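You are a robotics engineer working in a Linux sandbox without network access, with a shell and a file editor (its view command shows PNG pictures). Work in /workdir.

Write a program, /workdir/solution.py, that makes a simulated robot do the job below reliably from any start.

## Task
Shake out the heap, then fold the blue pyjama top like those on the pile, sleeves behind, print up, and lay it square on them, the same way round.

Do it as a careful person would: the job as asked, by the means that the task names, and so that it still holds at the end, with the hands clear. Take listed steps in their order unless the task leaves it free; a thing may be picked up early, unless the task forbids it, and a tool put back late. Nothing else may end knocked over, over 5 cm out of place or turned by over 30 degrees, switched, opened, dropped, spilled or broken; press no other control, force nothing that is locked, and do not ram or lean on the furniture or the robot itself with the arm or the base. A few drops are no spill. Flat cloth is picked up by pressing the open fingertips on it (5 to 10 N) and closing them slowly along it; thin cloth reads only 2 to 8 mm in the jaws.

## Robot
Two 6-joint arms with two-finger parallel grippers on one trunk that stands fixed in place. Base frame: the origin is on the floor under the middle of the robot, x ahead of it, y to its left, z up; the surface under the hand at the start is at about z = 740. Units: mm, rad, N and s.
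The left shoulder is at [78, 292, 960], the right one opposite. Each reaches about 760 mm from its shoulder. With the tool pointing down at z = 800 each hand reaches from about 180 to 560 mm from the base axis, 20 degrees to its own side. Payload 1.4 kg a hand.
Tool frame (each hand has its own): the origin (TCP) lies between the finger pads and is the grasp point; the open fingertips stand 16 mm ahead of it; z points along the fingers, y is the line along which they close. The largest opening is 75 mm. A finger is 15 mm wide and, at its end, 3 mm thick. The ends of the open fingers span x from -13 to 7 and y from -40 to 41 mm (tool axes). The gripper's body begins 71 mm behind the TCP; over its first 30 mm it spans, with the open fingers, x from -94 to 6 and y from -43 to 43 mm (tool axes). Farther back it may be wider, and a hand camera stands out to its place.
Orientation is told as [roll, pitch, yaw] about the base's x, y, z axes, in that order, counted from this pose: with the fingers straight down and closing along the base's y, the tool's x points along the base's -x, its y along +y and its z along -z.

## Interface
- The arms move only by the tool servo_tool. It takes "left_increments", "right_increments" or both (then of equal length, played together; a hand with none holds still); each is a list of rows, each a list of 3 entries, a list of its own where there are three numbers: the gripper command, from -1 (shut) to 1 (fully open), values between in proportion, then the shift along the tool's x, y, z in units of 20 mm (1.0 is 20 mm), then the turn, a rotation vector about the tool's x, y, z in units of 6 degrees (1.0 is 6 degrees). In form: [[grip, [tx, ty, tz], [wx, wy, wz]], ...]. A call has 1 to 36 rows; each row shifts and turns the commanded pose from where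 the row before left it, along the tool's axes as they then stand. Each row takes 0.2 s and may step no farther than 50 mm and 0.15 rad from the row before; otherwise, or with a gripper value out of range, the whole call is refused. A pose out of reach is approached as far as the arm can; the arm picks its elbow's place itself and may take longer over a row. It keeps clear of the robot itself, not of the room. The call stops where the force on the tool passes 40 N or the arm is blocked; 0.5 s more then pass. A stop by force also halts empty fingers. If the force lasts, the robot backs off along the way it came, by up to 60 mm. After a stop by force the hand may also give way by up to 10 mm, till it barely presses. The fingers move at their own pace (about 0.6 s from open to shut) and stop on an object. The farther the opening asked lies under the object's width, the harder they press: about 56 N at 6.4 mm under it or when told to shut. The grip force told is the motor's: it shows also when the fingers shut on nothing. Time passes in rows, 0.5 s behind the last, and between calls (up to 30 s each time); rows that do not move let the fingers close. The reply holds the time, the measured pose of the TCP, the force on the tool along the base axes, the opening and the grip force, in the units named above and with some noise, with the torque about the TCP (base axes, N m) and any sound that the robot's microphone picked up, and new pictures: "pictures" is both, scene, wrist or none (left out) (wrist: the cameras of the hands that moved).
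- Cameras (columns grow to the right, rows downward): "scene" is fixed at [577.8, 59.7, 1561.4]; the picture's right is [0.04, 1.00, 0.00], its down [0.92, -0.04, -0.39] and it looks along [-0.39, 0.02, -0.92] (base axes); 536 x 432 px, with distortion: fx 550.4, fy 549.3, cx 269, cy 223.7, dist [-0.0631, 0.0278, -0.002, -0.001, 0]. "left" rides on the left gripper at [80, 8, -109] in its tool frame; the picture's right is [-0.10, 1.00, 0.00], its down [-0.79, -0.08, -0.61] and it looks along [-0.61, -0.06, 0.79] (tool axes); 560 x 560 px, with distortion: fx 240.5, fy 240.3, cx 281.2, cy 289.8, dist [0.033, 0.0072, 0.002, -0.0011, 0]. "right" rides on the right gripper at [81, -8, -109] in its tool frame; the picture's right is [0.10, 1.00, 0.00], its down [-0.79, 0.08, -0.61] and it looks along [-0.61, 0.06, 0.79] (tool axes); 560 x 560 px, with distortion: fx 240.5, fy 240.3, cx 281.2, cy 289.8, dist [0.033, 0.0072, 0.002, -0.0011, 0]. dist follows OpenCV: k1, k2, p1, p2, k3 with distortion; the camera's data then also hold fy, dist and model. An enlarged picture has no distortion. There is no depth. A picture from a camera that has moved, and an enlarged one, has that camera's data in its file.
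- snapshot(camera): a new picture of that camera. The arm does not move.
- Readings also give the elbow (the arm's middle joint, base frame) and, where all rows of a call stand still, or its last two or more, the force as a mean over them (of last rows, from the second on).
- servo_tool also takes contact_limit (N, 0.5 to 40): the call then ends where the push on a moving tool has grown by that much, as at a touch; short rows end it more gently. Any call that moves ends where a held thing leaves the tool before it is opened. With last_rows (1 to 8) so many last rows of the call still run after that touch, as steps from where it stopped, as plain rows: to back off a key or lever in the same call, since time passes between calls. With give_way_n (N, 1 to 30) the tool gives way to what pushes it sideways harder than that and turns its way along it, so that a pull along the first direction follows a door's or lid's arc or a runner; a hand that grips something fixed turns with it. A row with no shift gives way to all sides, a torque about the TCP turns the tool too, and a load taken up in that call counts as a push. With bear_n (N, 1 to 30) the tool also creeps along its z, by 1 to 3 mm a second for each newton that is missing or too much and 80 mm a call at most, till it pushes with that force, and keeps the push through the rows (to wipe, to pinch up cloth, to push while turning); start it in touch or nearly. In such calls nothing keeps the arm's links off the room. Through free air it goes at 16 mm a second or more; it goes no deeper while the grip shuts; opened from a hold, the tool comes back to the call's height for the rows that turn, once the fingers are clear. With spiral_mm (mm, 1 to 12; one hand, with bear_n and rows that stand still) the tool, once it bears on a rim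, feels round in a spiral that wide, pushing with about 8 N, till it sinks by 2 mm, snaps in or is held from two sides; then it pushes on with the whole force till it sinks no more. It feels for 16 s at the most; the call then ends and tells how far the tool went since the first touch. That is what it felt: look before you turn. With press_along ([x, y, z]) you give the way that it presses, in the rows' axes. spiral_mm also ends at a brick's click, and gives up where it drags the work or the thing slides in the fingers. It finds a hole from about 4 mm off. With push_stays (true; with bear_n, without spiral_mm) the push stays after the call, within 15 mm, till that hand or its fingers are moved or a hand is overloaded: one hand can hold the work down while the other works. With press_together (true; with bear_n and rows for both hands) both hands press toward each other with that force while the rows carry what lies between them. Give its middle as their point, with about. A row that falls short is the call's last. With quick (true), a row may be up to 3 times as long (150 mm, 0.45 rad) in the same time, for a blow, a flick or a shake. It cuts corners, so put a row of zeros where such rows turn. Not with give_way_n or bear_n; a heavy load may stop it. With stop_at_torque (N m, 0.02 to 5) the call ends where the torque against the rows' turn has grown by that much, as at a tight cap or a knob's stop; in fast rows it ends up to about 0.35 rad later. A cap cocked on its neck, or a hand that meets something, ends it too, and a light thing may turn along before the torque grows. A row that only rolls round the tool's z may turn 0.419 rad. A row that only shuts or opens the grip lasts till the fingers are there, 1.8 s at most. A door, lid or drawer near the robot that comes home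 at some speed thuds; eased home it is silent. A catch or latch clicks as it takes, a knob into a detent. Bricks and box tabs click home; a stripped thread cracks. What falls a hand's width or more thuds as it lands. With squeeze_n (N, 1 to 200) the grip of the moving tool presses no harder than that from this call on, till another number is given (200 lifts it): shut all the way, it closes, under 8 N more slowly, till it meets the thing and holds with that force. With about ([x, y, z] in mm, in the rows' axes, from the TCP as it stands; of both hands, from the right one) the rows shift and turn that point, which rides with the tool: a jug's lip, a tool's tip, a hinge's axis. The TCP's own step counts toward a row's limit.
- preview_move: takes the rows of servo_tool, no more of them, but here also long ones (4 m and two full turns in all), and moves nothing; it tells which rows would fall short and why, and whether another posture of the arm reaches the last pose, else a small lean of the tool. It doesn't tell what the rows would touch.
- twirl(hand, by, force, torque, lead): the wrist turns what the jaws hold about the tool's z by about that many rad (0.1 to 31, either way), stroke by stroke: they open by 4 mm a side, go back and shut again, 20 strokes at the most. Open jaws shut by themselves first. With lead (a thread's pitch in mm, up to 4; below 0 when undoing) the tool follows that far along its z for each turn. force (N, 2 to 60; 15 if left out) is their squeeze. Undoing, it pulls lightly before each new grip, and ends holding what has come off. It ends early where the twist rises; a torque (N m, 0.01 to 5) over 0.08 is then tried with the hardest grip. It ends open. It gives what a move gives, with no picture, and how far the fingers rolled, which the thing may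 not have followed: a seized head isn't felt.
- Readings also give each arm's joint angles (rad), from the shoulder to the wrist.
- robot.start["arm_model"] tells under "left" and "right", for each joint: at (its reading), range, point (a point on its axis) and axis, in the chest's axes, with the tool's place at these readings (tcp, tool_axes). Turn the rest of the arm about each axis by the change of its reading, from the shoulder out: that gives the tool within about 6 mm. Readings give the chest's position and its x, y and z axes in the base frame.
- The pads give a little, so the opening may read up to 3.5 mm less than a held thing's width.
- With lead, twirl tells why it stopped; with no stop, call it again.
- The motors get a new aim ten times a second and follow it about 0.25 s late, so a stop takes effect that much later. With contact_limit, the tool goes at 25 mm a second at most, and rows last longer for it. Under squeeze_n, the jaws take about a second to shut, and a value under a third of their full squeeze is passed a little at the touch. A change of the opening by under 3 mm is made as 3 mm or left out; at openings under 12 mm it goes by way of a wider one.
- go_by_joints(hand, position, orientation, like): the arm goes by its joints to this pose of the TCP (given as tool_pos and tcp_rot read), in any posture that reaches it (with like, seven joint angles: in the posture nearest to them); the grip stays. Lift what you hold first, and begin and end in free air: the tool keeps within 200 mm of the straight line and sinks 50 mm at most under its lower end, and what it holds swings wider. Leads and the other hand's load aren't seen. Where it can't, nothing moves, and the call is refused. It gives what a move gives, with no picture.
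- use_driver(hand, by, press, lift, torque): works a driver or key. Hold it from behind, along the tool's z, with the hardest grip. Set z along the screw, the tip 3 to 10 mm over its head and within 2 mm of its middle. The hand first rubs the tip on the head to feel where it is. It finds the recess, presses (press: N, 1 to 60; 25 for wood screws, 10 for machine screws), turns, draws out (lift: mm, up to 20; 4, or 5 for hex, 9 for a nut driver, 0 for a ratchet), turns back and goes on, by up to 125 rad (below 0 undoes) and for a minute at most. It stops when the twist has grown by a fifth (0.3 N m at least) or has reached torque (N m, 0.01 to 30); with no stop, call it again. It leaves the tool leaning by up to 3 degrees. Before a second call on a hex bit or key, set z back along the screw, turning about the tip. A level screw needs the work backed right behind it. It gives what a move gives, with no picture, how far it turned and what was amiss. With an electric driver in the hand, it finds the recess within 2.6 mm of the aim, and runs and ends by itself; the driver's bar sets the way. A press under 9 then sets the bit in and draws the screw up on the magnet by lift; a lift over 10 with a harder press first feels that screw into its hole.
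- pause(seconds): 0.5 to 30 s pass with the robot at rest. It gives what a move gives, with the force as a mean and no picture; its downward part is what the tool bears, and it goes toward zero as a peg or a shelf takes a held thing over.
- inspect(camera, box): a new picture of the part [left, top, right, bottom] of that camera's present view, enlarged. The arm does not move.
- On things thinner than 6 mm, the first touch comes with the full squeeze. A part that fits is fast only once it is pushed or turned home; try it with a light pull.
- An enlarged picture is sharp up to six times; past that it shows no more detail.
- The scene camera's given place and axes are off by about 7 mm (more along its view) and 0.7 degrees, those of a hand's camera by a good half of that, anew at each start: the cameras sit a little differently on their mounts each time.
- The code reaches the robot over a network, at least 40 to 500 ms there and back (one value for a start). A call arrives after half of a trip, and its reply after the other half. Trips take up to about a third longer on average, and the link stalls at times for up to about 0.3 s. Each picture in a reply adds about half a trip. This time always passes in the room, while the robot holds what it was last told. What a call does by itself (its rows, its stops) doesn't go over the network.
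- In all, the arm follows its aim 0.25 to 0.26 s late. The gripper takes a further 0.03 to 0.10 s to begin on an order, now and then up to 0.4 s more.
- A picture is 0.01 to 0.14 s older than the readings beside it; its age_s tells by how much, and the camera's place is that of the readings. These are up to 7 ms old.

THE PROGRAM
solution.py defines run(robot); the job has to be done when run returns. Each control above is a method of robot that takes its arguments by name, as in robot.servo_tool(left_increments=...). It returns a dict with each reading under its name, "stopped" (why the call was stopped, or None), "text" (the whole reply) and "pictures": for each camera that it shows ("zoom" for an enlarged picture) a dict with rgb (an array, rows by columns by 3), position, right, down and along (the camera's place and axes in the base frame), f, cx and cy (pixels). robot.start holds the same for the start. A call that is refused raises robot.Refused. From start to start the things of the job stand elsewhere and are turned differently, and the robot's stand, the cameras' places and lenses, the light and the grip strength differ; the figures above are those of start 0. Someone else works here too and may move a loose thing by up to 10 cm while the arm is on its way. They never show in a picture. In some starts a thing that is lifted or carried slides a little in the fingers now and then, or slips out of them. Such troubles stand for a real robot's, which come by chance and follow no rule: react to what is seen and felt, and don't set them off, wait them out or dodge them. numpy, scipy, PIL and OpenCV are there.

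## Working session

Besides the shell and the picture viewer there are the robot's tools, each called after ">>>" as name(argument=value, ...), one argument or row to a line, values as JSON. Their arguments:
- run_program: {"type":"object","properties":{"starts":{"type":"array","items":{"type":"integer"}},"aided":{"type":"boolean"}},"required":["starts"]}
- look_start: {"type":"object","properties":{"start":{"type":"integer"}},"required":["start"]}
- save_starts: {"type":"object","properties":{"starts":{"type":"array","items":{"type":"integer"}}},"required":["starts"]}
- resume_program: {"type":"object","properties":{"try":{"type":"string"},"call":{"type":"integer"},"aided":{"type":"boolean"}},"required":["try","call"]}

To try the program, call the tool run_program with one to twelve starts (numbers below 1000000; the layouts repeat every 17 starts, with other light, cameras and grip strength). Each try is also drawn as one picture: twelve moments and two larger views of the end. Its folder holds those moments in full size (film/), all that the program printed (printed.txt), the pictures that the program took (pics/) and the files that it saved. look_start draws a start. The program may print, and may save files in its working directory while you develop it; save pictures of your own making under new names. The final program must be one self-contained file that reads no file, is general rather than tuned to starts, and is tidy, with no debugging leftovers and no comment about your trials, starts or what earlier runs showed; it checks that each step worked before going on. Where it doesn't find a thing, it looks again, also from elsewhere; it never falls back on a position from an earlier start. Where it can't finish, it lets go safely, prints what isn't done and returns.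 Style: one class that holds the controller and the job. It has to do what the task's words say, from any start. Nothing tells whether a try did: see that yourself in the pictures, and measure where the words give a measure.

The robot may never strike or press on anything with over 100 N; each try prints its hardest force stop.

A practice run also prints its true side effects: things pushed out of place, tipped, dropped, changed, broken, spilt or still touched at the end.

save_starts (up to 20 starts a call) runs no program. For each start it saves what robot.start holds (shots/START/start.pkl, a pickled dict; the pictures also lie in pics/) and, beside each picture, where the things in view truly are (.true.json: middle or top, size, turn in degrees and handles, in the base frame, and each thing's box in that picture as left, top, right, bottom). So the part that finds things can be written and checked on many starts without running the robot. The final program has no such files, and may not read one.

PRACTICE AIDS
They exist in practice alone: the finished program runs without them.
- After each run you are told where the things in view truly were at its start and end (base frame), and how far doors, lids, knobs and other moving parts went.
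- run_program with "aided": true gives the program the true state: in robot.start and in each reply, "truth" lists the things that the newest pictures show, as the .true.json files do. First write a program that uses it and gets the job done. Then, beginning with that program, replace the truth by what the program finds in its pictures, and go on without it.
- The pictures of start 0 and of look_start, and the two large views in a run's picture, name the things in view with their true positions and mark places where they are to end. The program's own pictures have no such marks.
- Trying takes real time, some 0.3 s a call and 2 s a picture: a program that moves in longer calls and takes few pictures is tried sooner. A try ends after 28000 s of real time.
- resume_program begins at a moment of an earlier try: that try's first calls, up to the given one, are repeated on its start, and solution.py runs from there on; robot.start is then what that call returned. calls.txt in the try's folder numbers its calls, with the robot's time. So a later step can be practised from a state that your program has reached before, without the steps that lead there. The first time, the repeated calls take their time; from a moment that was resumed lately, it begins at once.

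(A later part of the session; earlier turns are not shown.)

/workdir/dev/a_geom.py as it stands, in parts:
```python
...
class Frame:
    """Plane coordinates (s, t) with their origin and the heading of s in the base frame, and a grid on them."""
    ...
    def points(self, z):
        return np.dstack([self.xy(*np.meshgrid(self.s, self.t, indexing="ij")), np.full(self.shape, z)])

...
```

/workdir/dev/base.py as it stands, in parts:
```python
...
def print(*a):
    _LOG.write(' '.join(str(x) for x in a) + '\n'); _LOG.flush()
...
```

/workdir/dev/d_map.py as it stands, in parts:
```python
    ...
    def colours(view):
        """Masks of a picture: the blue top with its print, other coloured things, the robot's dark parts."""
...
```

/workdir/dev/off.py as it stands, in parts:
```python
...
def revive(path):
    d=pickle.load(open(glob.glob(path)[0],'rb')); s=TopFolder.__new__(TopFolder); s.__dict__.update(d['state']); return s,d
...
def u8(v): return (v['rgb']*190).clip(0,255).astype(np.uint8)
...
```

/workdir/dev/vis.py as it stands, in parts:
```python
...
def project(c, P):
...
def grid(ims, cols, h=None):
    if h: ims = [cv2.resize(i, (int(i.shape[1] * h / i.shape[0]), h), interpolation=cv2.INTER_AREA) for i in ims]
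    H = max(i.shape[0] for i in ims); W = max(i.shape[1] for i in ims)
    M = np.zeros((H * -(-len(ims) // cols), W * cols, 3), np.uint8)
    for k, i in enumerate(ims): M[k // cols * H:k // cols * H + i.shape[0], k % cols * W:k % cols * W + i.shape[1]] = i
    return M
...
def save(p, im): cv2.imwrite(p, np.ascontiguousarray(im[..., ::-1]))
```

```bash
cd /workdir; cat dev/z_dev.py dev/exp2.py dev/off.py dev/stage.py dev/show.py dev/fake.py
```

```text
import os, time, pickle
np.set_printoptions(precision=1, suppress=True, linewidth=200)
KNOWN = ['t', 'chest position', 'chest axes', 'stops so far'] + [h + '_' + k for h in HANDS for k in ('tool_pos', 'tcp_rot', 'ft_force', 'moment', 'finger_gap', 'gripper_force', 'joint angles', 'elbow', 'mean force')]
class Dev(TopFolder):
    def __init__(s, robot):
        s.logf = open('log.txt', 'w'); s.t0 = time.time(); s.nd = 0
        s.N = int(os.getcwd().split('start')[-1].split('_')[0])
        super().__init__(robot)
    def log(s, *a):
        s.logf.write(' '.join(str(x) for x in a) + '\n'); s.logf.flush()
    def play(s, paths, **kw):
        ok = super().play(paths, **kw); L = s.reply
        if len(next(iter(paths.values()))) <= 36:
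            s.log('t %.1f real %d' % (L['t'], time.time() - s.t0), [l for l in L['text'].split('\n') if l.split(':')[0] not in KNOWN and 'joints allow' not in l] or '',
              *['| %s %s e%s F%s g%s' % (h[0], np.round(p[-1][0]).astype(int), np.round(s.pose(h)[0] - p[-1][0]).astype(int), np.round(L[h+'_ft_force']).astype(int), L[h+'_finger_gap']) for h, p in paths.items()])
        return ok
    def dump(s, name, views, **extra):
        s.nd += 1
        pickle.dump(dict(state={k: v for k, v in s.__dict__.items() if k not in ('robot', 'logf', 'reply')}, views=views, truth=s.reply.get('truth'), **extra), open('%02d_%s.pkl' % (s.nd, name), 'wb'))
PILES = {0:(519,-519,-94),2:(49,-592,-162),3:(375,-511,-121),4:(423,-600,-116),5:(341,-684,-100),6:(440,-460,-86),7:(52,-578,-103),13:(501,-613,-68)}
class Exp(Dev):
    def survey(s):
        views = [s.view_of(c, p) for c, p in s.reply['pictures'].items() if c != 'scene']; s.truth_pile = None
        for l, r in [((330, -5, 1030, 12, 30), (330, -10, 1030, 12, -30)), ((380, -35, 1060, 23, -30), (320, -55, 1060, 15, 30)), ((220, -25, 1110, 32), (220, 25, 1110, 32))]:
            s.move(dict(left=radial_pose('left', *l), right=radial_pose('right', *r)), by_joints=True, settle=1, pictures='wrist')
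            views += [s.view_of(c, p) for c, p in s.reply['pictures'].items()]
            for t in s.reply.get('truth', []):
                if 'orange' in t['name']: s.truth_pile = t
        s.calibrate(views)
        return [s.locate(v) for v in views]
    def T(s):
        t = next((t for t in s.reply.get('truth', []) if t['name'].startswith('blue')), None)
        if t: s.log('   T open', t.get('lies_open'), 'c', t['centre'], 'top', t.get('top_z'), 'own', np.array(t['own_corners']).astype(int).tolist(), 'neck', t['neck'])
    def see(s, name, frame, centre_s=190, z=744):
        views = s.look(frame.xy(centre_s, 0)); s.T()
        g = Frame(frame.origin, frame.heading, (centre_s - 350, centre_s + 350), (-350, 350))
        m = s.silhouette(views, g, z); s.dump(name, views, frame=(frame.origin, frame.heading))
        return g, m
    def cuffs(s, views, V):
        g = Frame((450, 0), 0, (-350, 350), (-550, 450)); P = g.cells(s.silhouette(views[2:], g, 744))
        H = cv2.convexHull(P.astype(np.float32))[:, 0]; D = np.linalg.norm(H[:, None] - H, axis=2); i, j = np.unravel_index(D.argmax(), D.shape)
        ends = sorted([g.xy(*H[i]), g.xy(*H[j])], key=lambda p: -p[1]); a = bearing(ends[0] - ends[1]); gr = {}
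        for h, e, sg, inset in zip(HANDS, ends, (1, -1), (17, 22)):
            gr[h] = s.touching(h, at_height(e - sg * inset * unit(a), 743), a + 90 + (-40 if h == 'left' else 0) * V.get('lturn', 0), 30, 10)
        return s.pinch(gr, opening=V.get('copen', 40), hover=120)
    def fit(s, g, m):
        d = (ndimage.distance_transform_edt(~m) - ndimage.distance_transform_edt(m)) * g.cell
        pts = [(a, b) for a in range(220, 370, 15) for b in (-160, 160)] + [(387, b) for b in range(-130, 131, 20)] + [(0.37 * (abs(b) - 53), b) for b in (-90, -75, -60, 60, 75, 90)]
        pts = np.array(pts, float)
        def f(x):
            q = Frame(x[:2], x[2]).xy(pts[:, 0], pts[:, 1])
            return ndimage.map_coordinates(d, [(q[:, 0] - g.s[0]) / g.cell, (q[:, 1] - g.t[0]) / g.cell], order=1, mode='nearest')
        x = least_squares(f, [0.1, 0.1, 0.1], loss='soft_l1', f_scale=4, diff_step=None).x
        s.log('fit', x, 'res', f(x).round().astype(int))
        return Frame(g.xy(x[0], x[1]), g.heading + x[2])
    def fold(s, h, F, a, b, opening=30, lift=0.7, roll=0, end=14):
        a, b = np.array(a, float), np.array(b, float); A, B = F.xy(*a), F.xy(*b); d = np.linalg.norm(B - A) / 2; go = bearing(B - A)
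        start = s.touching(h, at_height(A, 742), go + 90, 20, roll) if roll else None
        if start is not None and abs(wrap(bearing(-start[1][:, 0]) - go)) > 60: start = None
        rolled = start is not None
        if not rolled: start = s.touching(h, at_height(A, 742))
        if start is None: s.log('UNREACH', A); return
        s.log('fold', h, A, B, rolled, s.pinch({h: start}, opening=opening, hover=50))
        way = []
        for k in np.linspace(0, np.pi, 7)[1:]:
            p = at_height(A + (B - A) * (1 - np.cos(k)) / 2, 742 + end * k / np.pi + lift * d * np.sin(k))
            R = start[1] @ turn(1, 1.6 * roll * k / np.pi) if rolled else s.carrying(h, p + UP * 12, s.azimuth(h, p), np.degrees(np.arccos(-start[1][2, 2])) * 0.8)[1]
            way.append(s.on_tips(p, R))
        s.move({h: way}, step=35, settle=1)
        s.let_go([h], 25, 60)
        s.move({h: s.carrying(h, s.aim(h)[0] + UP * 40, s.azimuth(h, s.aim(h)[0]), 20)}, by_joints=True)
    def park(s, h):
        s.move({h: radial_pose(h, 220, -5 if h == 'left' else 0, 1080, 30)}, by_joints=True)
def run(robot):
    s = Exp(robot); V = VAR[s.N]; s.log(s.N, V)
    views = s.survey(); s.log('held', s.cuffs(views, V))
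    L = Frame((0, -50), 0)
    s.move({h: s.backed(s.aim(h), 110) for h in HANDS})
    s.move(s.pair(L, [(450, 260, 400, 30), (430, 350, 485, 35)], 15)); s.shake(HANDS, -80 * UP, 2)
    if V['u'] == 8:
        s.move(s.pair(L, [(380, 320, 490, 30), (480, 215, 490, 30), (560, 135, 490, 30), (540, 80, 490, 25), (450, 15, 485, 15)], 15), step=35, pictures='scene')
    else:
        s.move(s.pair(L, [(620, 280, 490, 55), (560, 160, 490, 40), (420, 70, 490, 20), (340, 15, 485, 5)], 15), step=40)
    s.let_go(HANDS)
    g, m = s.see('flap', L, 450); T = V['T']; gr = {}
    for h, sg in zip(HANDS, (1, -1)):
        far = g.s[np.nonzero(m[:, np.argmin(abs(g.t - sg * T))])[0].max()] if V['u'] == 8 else 340 + 105
        gr[h] = s.touching(h, at_height(L.xy(far - 12, sg * T), 742 if V['u'] == 8 else 748), V['close'], 20)
    s.log('held', s.pinch(gr, opening=30 if V['u'] == 8 else 20, depth=12 if V['u'] == 8 else 6))
    spin = 0
    if V['close'] == 0: spin = {h: -90 * np.sign(wrap(0 - bearing(-gr[h][1][:, 0]))) for h in HANDS}
    s.log('spin', spin)
    w = 2 * T
    s.move(s.pair(L, [(480, 150, w, 25), (430, 420, w, 50)], 0, spin)); s.shake(HANDS, -80 * UP, 2); robot.snapshot(camera='scene')
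    x = V['x']
    s.move(s.pair(L, [(650, 390, w, 60), (600, 270, w, 50), (x + 50, 60, w, 35), (x, 12, w, V['rt'])], 0, spin), step=40, settle=1)
    s.let_go(HANDS, 25, 30); s.move({h: (s.aim(h)[0] + UP * 100, s.aim(h)[1]) for h in HANDS})
    F = Frame(L.xy(x - 25, 0), 0)
    g, m = s.see('flat', F); F = s.fit(g, m); robot.snapshot(camera='scene')
    for h, sg in zip(HANDS, (1, -1)):
        P = F.st(g.xy(*g.cells(m).T)); P = P[(P[:, 0] < 260)]; tipp = P[np.argmax(sg * P[:, 1])]
        a = np.array([np.clip(tipp[0], 90, 190), max(sg * tipp[1] - 30, 140) * sg])
        near = P[np.linalg.norm(P - a, axis=1) < 40]; a = near.mean(0) if len(near) else a
        s.park('right' if h == 'left' else 'left')
        jobs = [(a, (a[0], sg * 180 - a[1]), V['roll']), ((350, sg * 145), (350, sg * 35), 0)]
        for A, B, roll in jobs[::V['order']]: s.fold(h, F, A, B, roll=roll)
        s.see('side' + h, F)
    s.park('left')
    s.fold('right', F, (368, 0), (84, 0), opening=V['hopen'], end=25)
    g, m = s.see('hem', F, 120, 748); P = g.cells(m); far = np.percentile(P[abs(P[:, 1]) < 30, 0], 99); mid = np.median(P[P[:, 0] > far - 60, 1]); s.log('size', P.min(0), P.max(0), far, mid)
    s.park('left')
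    h = 'right'; gp = s.touching(h, at_height(F.xy(far - 14, mid), 744), F.heading, 10)
    s.log('held', s.pinch({h: gp}, opening=50)); spin = -90 * np.sign(wrap(F.heading - bearing(-gp[1][:, 0])))
    s.move({h: [s.carrying(h, at_height(F.xy(a, mid), 756 + z), F.heading, 0, spin) for a, z in ((far - 40, 100), (far - 130, 200), (far - 150, 310))]}, step=35, pictures='both')
    p = s.truth_pile; c = p['yaw'] + 90; Q = Frame(np.array(p['centre'][:2]) + 115 * unit(c), c + 180)
    s.move({h: s.carrying(h, at_height(Q.xy(0, 0), 756 + 300), c, 0, spin)}, by_joints=True, step=30, settle=2, pictures='wrist')
    way = [s.on_tips(at_height(Q.xy(a, 0), 782 + z), s.carrying(h, at_height(Q.xy(a, 0), 795 + z), c, t, spin)[1]) for a, z, t in ((5, 215, 10), (70, 190, 20), (150, 130, 35), (200, 60, 50), (215, 12, V['pt']))]
    s.move({h: way}, step=25, settle=1, pictures='wrist')
    s.let_go([h], 20, 50); s.move({h: (s.aim(h)[0] + UP * 80, s.aim(h)[1])})
    ctr = np.array(p['centre'][:2]); r = np.linalg.norm(ctr - ARM_BASE[h][:2]); az = s.azimuth(h, ctr)
    s.move({h: s.carrying(h, radial_pose(h, r - 60, az, 1020, 0)[0], az, 10)}, by_joints=True, settle=1, pictures='wrist'); s.T()
    s.dump('end', [s.locate(s.view_of(h, s.reply['pictures'][h]))], frame=(Q.origin, Q.heading))
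B = dict(u=8, T=100, close=90, x=310, rt=25, roll=0, order=1, hopen=75, pt=60)
VAR = {3: dict(B), 5: dict(B, T=135, roll=35, lturn=1), 11: dict(B, close=0, order=-1, hopen=40), 14: dict(B, close=0, T=135, roll=35, order=-1, copen=30),
       15: dict(B, rt=5, T=115, pt=30, x=280), 20: dict(B, rt=40, x=330, roll=35, lturn=1, copen=50), 22: dict(B, close=0, rt=40, x=320, T=115, pt=75), 28: dict(B, close=0, rt=5, x=280, roll=35, lturn=1),
       31: dict(B, u=1, T=95), 32: dict(B, u=1, T=95, close=0, roll=35), 4: dict(B, T=95, hopen=55, order=-1, lturn=1), 0: dict(B, close=0, T=95, roll=35, pt=45)}
import sys, glob, pickle, time, os; sys.path.insert(0,'/workdir/dev')
from vis import grid, label, save
src=''.join(open(f).read() for f in sorted(glob.glob('/workdir/dev/[a-y]_*.py'))); exec(compile(src,'core','exec'))
np.set_printoptions(precision=1, suppress=True, linewidth=200)
def revive(path):
    d=pickle.load(open(glob.glob(path)[0],'rb')); s=TopFolder.__new__(TopFolder); s.__dict__.update(d['state']); return s,d
def plane(box,res,z):
    X,Y=np.meshgrid(np.arange(box[1],box[0],-res),np.arange(box[3],box[2],-res),indexing='ij'); return np.stack([X,Y,np.full(X.shape,z)],-1).astype(float)
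def mosaic(s,views,box,res,z=740):
    P=plane(box,res,z); acc=np.zeros(P.shape); W=np.zeros(P.shape[:2])
    for v in views:
        u,w=s.project(v,P); im=cv2.remap(v['rgb'],u,w,cv2.INTER_LINEAR)*190
        ok=cv2.erode(((v['rgb'].max(-1)>0.36)|(v['rgb'].max(-1)>1.5*v['rgb'].min(-1)+0.02)).astype(np.uint8),np.ones((5,5)))
        ok=cv2.remap(ok,u,w,cv2.INTER_NEAREST)*1e9/np.linalg.norm(P-v['position'],axis=-1)**3
        acc+=im*ok[...,None]; W+=ok
    return (acc/np.maximum(W,1e-6)[...,None]).clip(0,255).astype(np.uint8)

def u8(v): return (v['rgb']*190).clip(0,255).astype(np.uint8)
def top(s,v,box,res,z=742): return cv2.remap(u8(v),*s.project(v,plane(box,res,z)),cv2.INTER_LINEAR)
def px(p,box,res): return (int(round((box[3]-p[1])/res)),int(round((box[1]-p[0])/res)))
exec(open('/workdir/dev/off.py').read())
# usage: stage.py run 'starts' 'names' [res] [cols]
run=sys.argv[1]; starts=sys.argv[2].split(',') if sys.argv[2]!='*' else sorted([d.split('start')[1] for d in glob.glob(f'runs/{run}_start*')],key=int); names=sys.argv[3].split(','); res=float(sys.argv[4]) if len(sys.argv)>4 else 2
ims=[]
for k in starts:
    for n in names:
        fs=sorted(glob.glob(f'runs/{run}_start{k}/[0-9]*_{n}.pkl'))
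        if not fs: ims.append(np.zeros((10,10,3),np.uint8)); continue
        for f in fs:
            s,d=revive(f); F=Frame(*d['frame']); sr,tr,z=((-60,290),(-175,175),785) if n.startswith('end') else ((200,720),(-310,310),744) if n=='flap' and run=='013' else ((-90,450),(-310,310),744)
            g=Frame(F.origin,F.heading,sr,tr,res*(0.62 if n.startswith('end') else 1)); P=g.points(z); acc=0; W=0
            for v in d['views']:
                u,w=s.project(v,P); ok=cv2.remap((~s.colours(v)[2]).astype(np.uint8),u,w,cv2.INTER_NEAREST)*1e9/np.linalg.norm(P-v['position'],axis=-1)**3; ok=(ok/10)**8+1e-30*(u>0)
                acc=acc+cv2.remap(v['rgb'],u,w,cv2.INTER_CUBIC)*ok[...,None]; W=W+ok
            im=((acc/np.maximum(W,1e-40)[...,None]).clip(0,2)**0.8*215).clip(0,255).astype(np.uint8)
            c=lambda a,b:(int((b-tr[0])/g.cell),int((a-sr[0])/g.cell))
            if n!='flap': cv2.rectangle(im,c(0,-95),c(229,95),(255,60,60),1)
            ims.append(label(im[::-1,::-1],f'{k} {os.path.basename(f)[:-4]}'))
save('tmp/a.png',grid(ims,int(sys.argv[5]) if len(sys.argv)>5 else 6))
import sys; sys.path.insert(0,'dev')
from vis import *
# usage: show.py cols height pattern[:slice] ...
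cols,h=int(sys.argv[1]),int(sys.argv[2]); sel=[]
for a in sys.argv[3:]:
    pat,_,sl=a.partition('@'); fs=sorted(glob.glob('runs/'+pat))
    if sl: fs=eval('np.atleast_1d(np.array(fs)[%s])'%sl)
    sel+=list(fs)
save('tmp/a.png',grid([label(cv2.imread(f)[...,::-1],f[9:].replace('/pics','').replace('.png','').replace('start','')) for f in sel],cols,h=h))
"""dry run of solution.py against a kinematic stand-in with recorded pictures (catches crashes only)"""
import sys, os, pickle, numpy as np
from scipy.spatial.transform import Rotation as Rot
N=int(sys.argv[1]); d=f'/workdir/tmp/dry_start{N}'; os.makedirs(d,exist_ok=True); os.chdir(d)
G={}; exec(compile(open('/workdir/solution.py').read(),'solution.py','exec'),G)
import cv2
st=pickle.load(open(f'/workdir/shots/{N%17}/start.pkl','rb')); R0=np.diag([-1.,1,-1])
class Fake:
    class Refused(Exception): pass
    def __init__(s):
        s.start=st; s.p={h:(np.array(st[h+'_tool_pos']),Rot.from_euler('xyz',st[h+'_tcp_rot']).as_matrix()@R0) for h in ('left','right')}; s.t=0; s.g=dict(left=75,right=75)
    def rep(s,cams=()):
        r=dict(st,text='',stopped=None,t=s.t,pictures={c:st['pictures'][c] for c in cams},truth=[dict(name='orange',centre=[423,-600,771],yaw=-116)])
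        for h,(p,R) in s.p.items(): r[h+'_tool_pos']=p.tolist(); r[h+'_tcp_rot']=Rot.from_matrix(R@R0).as_euler('xyz').tolist(); r[h+'_finger_gap']=max(3,s.g[h])
        return r
    def servo_tool(s,pictures=None,quick=False,**k):
        for h in s.p:
            rows=k.get(h+'_increments')
            if not rows: continue
            assert len(rows)<=36; p,R=s.p[h]
            for g,t,w in rows:
                assert np.linalg.norm(t)*20<=(150 if quick else 50) and np.linalg.norm(w)*np.radians(6)<=(.45 if quick else .15),(t,w)
                p=p+R@np.array(t)*20; R=R@Rot.from_rotvec(np.array(w)*np.radians(6)).as_matrix(); s.g[h]=(g+1)*37.5
                q=G['joints_for'](h,(p,R))
                if q is None or (q<G['JOINT_MIN']).any() or (q>G['JOINT_MAX']).any(): print('ROW OUT',s.t,h,p.round(),None if q is None else q.round(2))
            s.p[h]=p,R; n=len(rows)
        s.t+=n*.2+.5
        return s.rep(dict(both=('scene','left','right'),wrist=('left','right'),scene=('scene',)).get(pictures,()))
    def snapshot(s,camera): return s.rep([camera])
def sil(self,views,g,z):
    P=g.points(z); x,y=P[...,0],P[...,1]; self.k=getattr(self,'k',0)+1
    if self.k==1: return ((x-450+y-80)/90)**2+((x-450-y+80)/160)**2<1
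    if self.k==2: return (x>350)&(x<560)&(abs(y+50)<200)
    if self.k>=6: return (x>285)&(x<514)&(abs(y+50)<95)
    return ((x>285)&(x<672)&(abs(y+50)<160))|((x>340)&(x<450)&(abs(y+50)<230))
G['TopFolder'].silhouette=sil; G['TopFolder'].calibrate=lambda s,v:None; G['TopFolder'].locate=lambda s,v:v;  G['TopFolder'].find_lines=lambda s,v:v
f=Fake(); G['run'](f); print(N,'ok t',round(f.t))
```

View /workdir/start0/pics/000_scene.png

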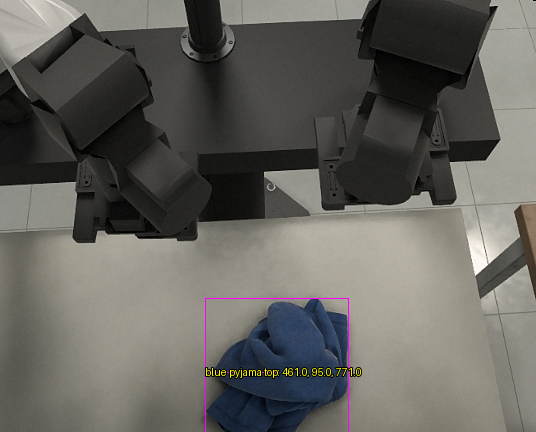

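```bash
cd /workdir; ls runs | tr '\n' ' '; ls runs/013_start31 runs/009_start4 runs/008_start8; cat shots/0/pics/000_scene.true.json | head -c 3000; OMP_NUM_THREADS=1 python3 dev/stage.py 013 '*' flap 1.6 4
```

```text
002_start1 003_start0 004_start0 004_start1 004_start10 004_start11 004_start2 004_start3 004_start4 004_start5 004_start6 004_start7 004_start8 004_start9 005_start4 006_start0 006_start10 006_start13 006_start5 007_start0 007_start10 007_start11 007_start13 007_start14 007_start4 007_start5 007_start8 008_start0 008_start10 008_start11 008_start12 008_start13 008_start14 008_start15 008_start3 008_start4 008_start5 008_start6 008_start8 009_start10 009_start11 009_start13 009_start14 009_start21 009_start22 009_start27 009_start3 009_start39 009_start4 009_start5 009_start8 010_start0 010_start1 010_start2 010_start3 010_start4 010_start5 010_start6 010_start7 010_start8 011_start10 011_start11 011_start12 011_start13 011_start14 011_start15 011_start16 011_start9 012_start0 013_start0 013_start11 013_start14 013_start15 013_start20 013_start22 013_start28 013_start3 013_start31 013_start32 013_start4 013_start5 runs/008_start8:
calls.txt
film
film.png
log.txt
pics
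printed.txt
solution.py

runs/009_start4:
calls.txt
film
film.png
log.txt
pics
printed.txt
read00.pkl
read01.pkl
read02.pkl
read03.pkl
read04.pkl
read05.pkl
read06.pkl
read07.pkl
read08.pkl
read09.pkl
read10.pkl
read11.pkl
read12.pkl
read13.pkl
read14.pkl
read15.pkl
solution.py

runs/013_start31:
01_flap.pkl
02_flat.pkl
03_sideleft.pkl
04_sideright.pkl
05_hem.pkl
06_end.pkl
calls.txt
film
film.png
log.txt
pics
printed.txt
solution.py
{"time_s": 0.0, "things": [{"name": "blue pyjama top", "centre": [461.0, 95.0, 771.0], "corners": [[514.0, -23.0, 751.0], [562.0, 51.0, 742.0], [400.0, 189.0, 746.0], [359.0, 142.0, 744.0]], "top_z": 849.0, "own_corners": [[383.0, 87.0, 741.0], [456.0, 97.0, 742.0], [514.0, -6.0, 741.0], [406.0, 169.0, 741.0]], "lies_open": 0.2, "neck": [546.0, 72.0, 745.0], "box": [205, 298, 348, 444]}]}
```

View /workdir/tmp/a.png

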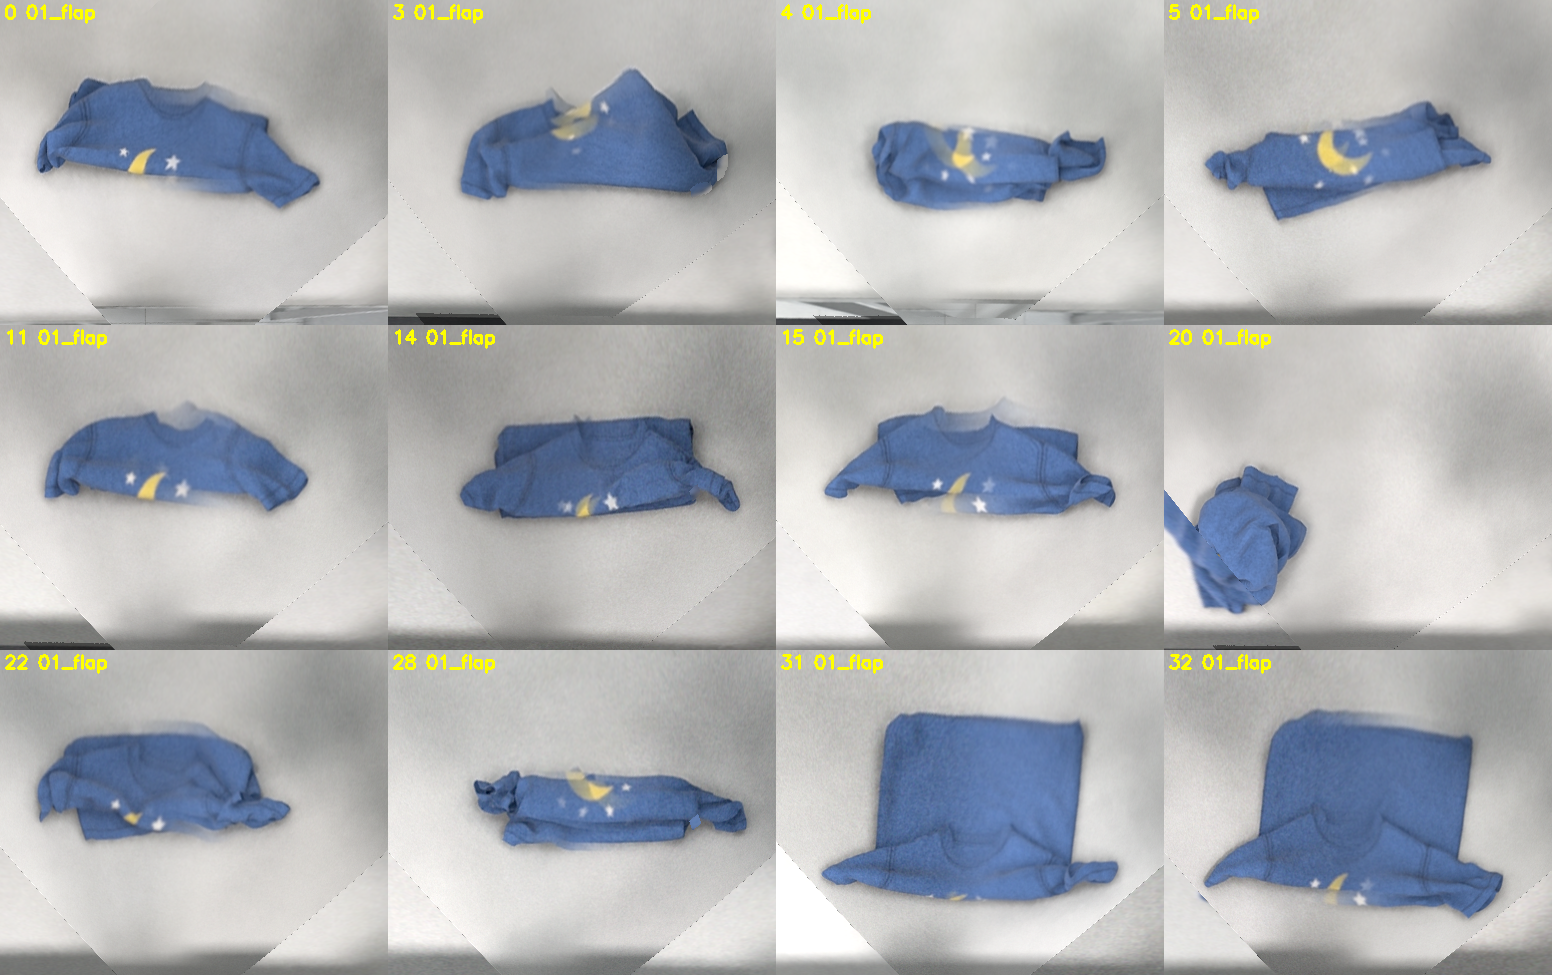

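View /workdir/runs/009_start4/film.png

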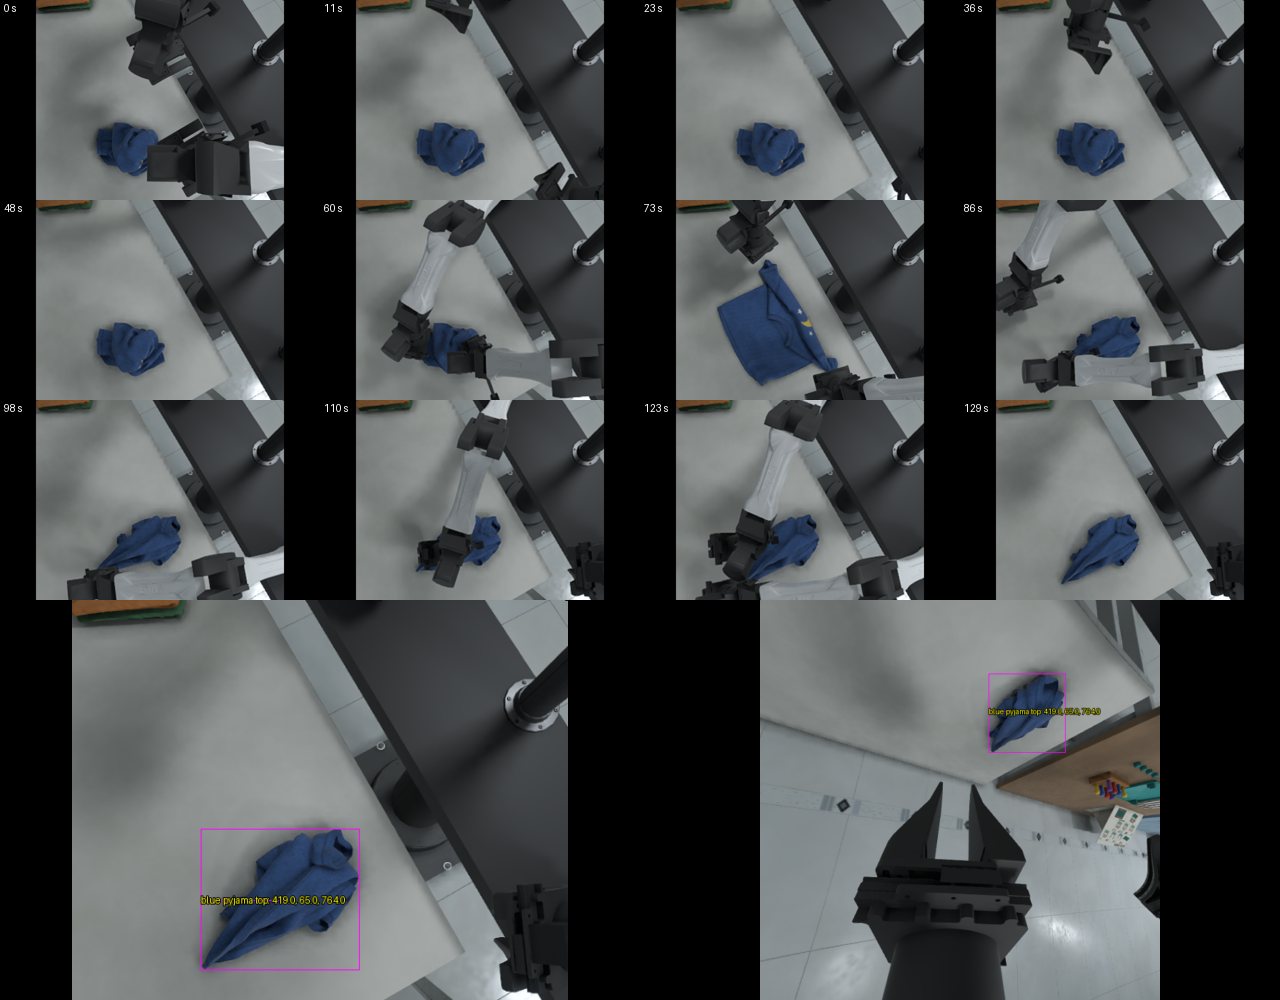

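```bash
cd /workdir; cat > tmp/v1.py <<'E'
exec(open('/workdir/dev/off.py').read())
ims=[]
for k in (0,3,6,4):
    s,d=revive(f'tmp/sv{k}.pkl')
    P={0:(519,-519,-94),3:(375,-511,-121),4:(423,-600,-116),6:(440,-460,-86)}[k]
    g=Frame(P[:2],P[2]-90,(-170,170),(-150,150),0.8)
    best=None
    for v in d['views']:
        if v['camera']!='right': continue
        u,w=s.project(v,g.points(782)); im=cv2.remap(u8(v),u,w,cv2.INTER_CUBIC)
        sc=(cv2.remap(s.colours(v)[1].astype(np.uint8),u,w,cv2.INTER_NEAREST)).sum()/np.linalg.norm(v['position']-[P[0],P[1],782])
        if best is None or sc>best[0]: best=sc,im
    ims.append(best[1])
save('tmp/b.png',grid(ims,4))
print(d['truths'][-1] if 'truths' in d else d.keys())
E
OMP_NUM_THREADS=1 python3 tmp/v1.py; cat dev/vis.py; cat runs/008_start8/log.txt | head -80
```

```text
[{'name': 'blue pyjama top', 'centre': [475.0, 56.0, 771.0], 'corners': [[537.0, -57.0, 751.0], [579.0, 20.0, 742.0], [431.0, 145.0, 745.0], [370.0, 95.0, 744.0]], 'top_z': 849.0, 'own_corners': [[398.0, 42.0, 741.0], [470.0, 58.0, 742.0], [536.0, -40.0, 741.0], [414.0, 126.0, 741.0]], 'lies_open': 0.21, 'neck': [562.0, 40.0, 745.0]}]
import numpy as np, cv2, json, glob, os
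def load(path):
    c = json.load(open(path[:-4] + '.json'))
    c = {k: (np.array(v) if isinstance(v, list) else v) for k, v in c.items()}
    c['rgb'] = cv2.imread(path)[..., ::-1].copy()
    return c
def project(c, P):
    d = np.asarray(P, float) - c['position']
    z = d @ c['along']; zz = np.maximum(z, 1e-3)
    x = d @ c['right'] / zz; y = d @ c['down'] / zz
    bad = (z < 1) | (x * x + y * y > 4)
    if 'dist' in c:
        k1, k2, p1, p2, k3 = c['dist']; r2 = x * x + y * y; k = 1 + k1 * r2 + k2 * r2 * r2
        x, y = x * k + 2 * p1 * x * y + p2 * (r2 + 2 * x * x), y * k + p1 * (r2 + 2 * y * y) + 2 * p2 * x * y
    u = c['f'] * x + c['cx']; v = c.get('fy', c['f']) * y + c['cy']
    return np.stack([np.where(bad, -1e4, u), np.where(bad, -1e4, v)], -1)
def topdown(c, box, res, z=741, img=None):
    x1, x0, y1, y0 = box[1], box[0], box[3], box[2]
    X, Y = np.meshgrid(np.arange(x1, x0, -res), np.arange(y1, y0, -res), indexing='ij')
    uv = project(c, np.stack([X, Y, np.full(X.shape, z)], -1)).astype(np.float32)
    return cv2.remap(c['rgb'] if img is None else img, uv[..., 0], uv[..., 1], cv2.INTER_LINEAR), uv
def grid(ims, cols, h=None):
    if h: ims = [cv2.resize(i, (int(i.shape[1] * h / i.shape[0]), h), interpolation=cv2.INTER_AREA) for i in ims]
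    H = max(i.shape[0] for i in ims); W = max(i.shape[1] for i in ims)
    M = np.zeros((H * -(-len(ims) // cols), W * cols, 3), np.uint8)
    for k, i in enumerate(ims): M[k // cols * H:k // cols * H + i.shape[0], k % cols * W:k % cols * W + i.shape[1]] = i
    return M
def label(im, t):
    im = np.ascontiguousarray(im).copy(); cv2.putText(im, str(t), (4, 18), 0, 0.6, (255, 255, 0), 2); return im
def save(p, im): cv2.imwrite(p, np.ascontiguousarray(im[..., ::-1]))
8 16.25077910900636
/workdir/runs/008_start8 ['log.txt', '.link', 'solution.py', 'printed.txt', 'pics']
t 3.5 real 6.1  
    left cmd [410.  94. 762.] err [4.3 0.1 7.5] [ 0.2 -0.7  0.4] F [-3.7, 2.1, 2.6] gap 50.0
    right cmd [581. -29. 762.] err [ 2.2  2.8 14.4] [ 0.3 -1.3 -0.3] F [-0.7, 1.3, 2.8] gap 50.0
t 14.8 real 83.0  ['right hand out of reach, approached as far as the arm can: row 11 (row 11: the arm is stretched; short by 0.0 mm and 0.0 rad)']
    right cmd [581. -29. 762.] err [ 29.   33.9 -15.8] [ 3.2 -4.5  0.3] F [-2.9, -1.9, 4.9] gap 2.1
    left cmd [410.  94. 762.] err [12.2 -5.  -2.1] [-0.5 -2.3  0.6] F [-1.0, 1.6, 9.7] gap 2.8
t 15.6 real 6.4  ['right hand out of reach, approached as far as the arm can: row 1 (row 1: the arm is stretched; short by 25.0 mm and 0.0 rad)']
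    left cmd [423.  87. 858.] err [-12.5   7.7 -94. ] [ 1.6  2.5 -0.3] F [3.0, -1.5, -4.0] gap 2.8
    right cmd [613.  11. 847.] err [  5.   -2.  -81.5] [ 1.1 -2.3 -0.1] F [-0.4, -0.3, 5.0] gap 2.1
t 18.9 real 20.0  
    left cmd [ 450.  245. 1100.] err [ 3.4 -4.1 -0.2] [-1.7  0.6 -1.1] F [-1.0, -0.1, -1.5] gap 2.8
    right cmd [ 450. -245. 1100.] err [ 14.4  21.4 -13. ] [-3.9  7.4  0.3] F [-1.9, 1.9, -3.4] gap 2.1
   T open 0.19 c [468.0, 2.0, 994.0] top 1099.0 own [[453, 138, 808], [443, -154, 814], [483, -225, 1049], [479, 230, 1083]] neck [471.0, 9.0, 982.0]
t 20.4 real 6.7  
    left cmd [ 450.  245. 1100.] err [ 3.4 -2.   6.4] [-1.9 -0.4 -1.2] F [-3.4, -1.7, -4.1] gap 2.8
    right cmd [ 450. -245. 1100.] err [12.2 22.5 -2.8] [-3.3  6.1  0.7] F [-6.5, -0.3, -7.0] gap 2.1
t 24.5 real 21.8  
    left cmd [330. 240. 775.] err [  8.7 -12.7   6.3] [-3.9 -0.7 -1. ] F [3.5, -2.1, 0.0] gap 2.8
    right cmd [ 330. -240.  775.] err [-16.   -0.8  10.5] [-1.3  5.5 -0.2] F [5.1, 2.5, -3.4] gap 2.1
   T open 0.48 c [381.0, -18.0, 753.0] top 789.0 own [[489, 109, 741], [446, -190, 742], [324, -242, 750], [356, 220, 760]] neck [389.0, -13.0, 746.0]
t 26.0 real 8.4  ["right hand out of reach, approached as far as the arm can: row 1 (row 1: the arm can't take that pose from this posture; short by 0.0 mm and 0.052 rad)"]
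    left cmd [330. 240. 775.] err [ 8.6 -7.   6.3] [-2.1 -0.8 -0.8] F [2.5, -2.3, -0.1] gap 34.6
    right cmd [ 330. -240.  775.] err [-13.8   3.3   9.8] [-0.1  5.  -0.2] F [0.8, 0.5, -0.8] gap 35.3
t 27.0 real 3.6  
    left cmd [339. 233. 861.] err [-8.5  2.1 -5.3] [0.4 1.6 0.1] F [-1.0, -0.8, -2.7] gap 34.6
    right cmd [ 316. -237.  865.] err [-13.7  -7.   -3.5] [-0.4  1.4 -0. ] F [0.4, 1.3, -2.2] gap 35.3
t 29.0 real 6.8  
    left cmd [ 241.  215. 1110.] err [-0.2 -4.  -2.4] [1.  1.2 0.4] F [0.1, 0.7, -4.2] gap 34.6
    right cmd [ 241. -215. 1110.] err [-9.3 -4.2 -2.3] [-1.3  0.8  0.2] F [0.5, -2.1, -3.0] gap 35.3
   T open 0.49 c [378.0, -28.0, 751.0] top 790.0 own [[484, 107, 741], [446, -193, 742], [325, -241, 741], [355, 195, 756]] neck [390.0, -21.0, 746.0]
t 32.1 real 2.5  
    left cmd [482.  92. 760.] err [-0.8  1.2  6.1] [ 0.8 -0.  -0. ] F [1.8, -1.8, 1.6] gap 39.5
    right cmd [ 448. -178.  760.] err [-8.8 -9.5  8.7] [-0.8  0.2  0.6] F [-0.4, 1.3, 2.1] gap 40.2
t 45.3 real 61.5  
    left cmd [482.  92. 760.] err [-0.  -3.6 -1. ] [-0.6  0.  -0.1] F [0.6, -1.3, 9.0] gap 6.6
    right cmd [ 448. -178.  760.] err [-5.2 -5.8 -2.4] [ 0.6 -0.4  0.5] F [-2.8, 0.7, 10.0] gap 2.4
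t 48.5 real 17.0  
    left cmd [ 400.  126. 1200.] err [  6.6  -8.2 -22.2] [ 1.2  1.9 -0.2] F [-1.4, 3.8, -7.8] gap 3.8
    right cmd [ 400. -126. 1200.] err [ -4.4  -1.7 -15. ] [-1.   1.2  0.3] F [-0.2, -2.1, -4.6] gap 2.4
   T open 0.22 c [404.0, -12.0, 1013.0] top 1198.0 own [[423, 125, 1151], [434, -155, 1141], [408, -160, 908], [420, 146, 901]] neck [374.0, -33.0, 829.0]
t 50.0 real 6.8  
    left cmd [ 400.  126. 1200.] err [  6.7  -9.3 -12.4] [ 0.7  1.3 -0.5] F [3.8, -3.5, 7.1] gap 3.8
    right cmd [ 400. -126. 1200.] err [ -5.8  -1.4 -11.1] [-0.8  0.9  0.4] F [4.0, 1.9, 6.1] gap 2.4
   T open 0.16 c [407.0, -11.0, 1018.0] top 1202.0 own [[423, 121, 1162], [442, -151, 1145], [398, -154, 910], [436, 143, 912]] neck [406.0, -29.0, 833.0]
t 54.6 real 21.4  
    left cmd [620. 126. 770.] err [ 4.4  0.3 -1.3] [ 0.2 -1.5  0.3] F [-13.4, 4.6, 3.2] gap 3.8
    right cmd [ 620. -126.  770.] err [-3.  -9.4 -0.2] [-0.7 -0.9 -0.4] F [2.3, 1.7, 1.2] gap 2.4
   T open 0.79 c [484.0, -3.0, 746.0] top 775.0 own [[631, 135, 744], [610, -150, 741], [410, -169, 741], [409, 152, 751]] neck [290.0, -12.0, 742.0]
t 56.5 real 8.3  
    left cmd [620. 126. 770.] err [ 5.3 -1.2  0.8] [ 0.2 -1.9  0.3] F [-1.0, 0.0, -0.9] gap 34.6
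    right cmd [ 620. -126.  770.] err [ -4.1 -10.3  -3.2] [-0.9 -0.5 -0.1] F [-0.9, -0.5, 2.4] gap 35.3
t 57.6 real 3.9  
    left cmd [620. 126. 850.] err [ -5.7   5.  -32.1] [1.6 2.2 0.4] F [-4.8, 0.7, -3.1] gap 34.6
    right cmd [ 620. -126.  850.] err [-13.8 -12.8 -29.4] [-1.7  1.8 -0. ] F [-1.5, -0.3, -1.2] gap 35.3
t 60.9 real 3.6  
    left cmd [ 241.  215. 1110.] err [ 5.3 -5.4 -7.4] [ 1.  -0.1  1.6] F [1.0, -0.5, 3.9] gap 34.6
    right cmd [ 241. -215. 1110.] err [-3.3 -4.9 -4.6] [-0.8 -0.  -1.1] F [0.9, 0.6, 3.0] gap 35.3
   T open 0.8 c [484.0, -3.0, 746.0] top 773.0 own [[633, 137, 744], [606, -147, 742], [412, -169, 741], [410, 151, 751]] neck [291.0, -12.0, 742.0]
```

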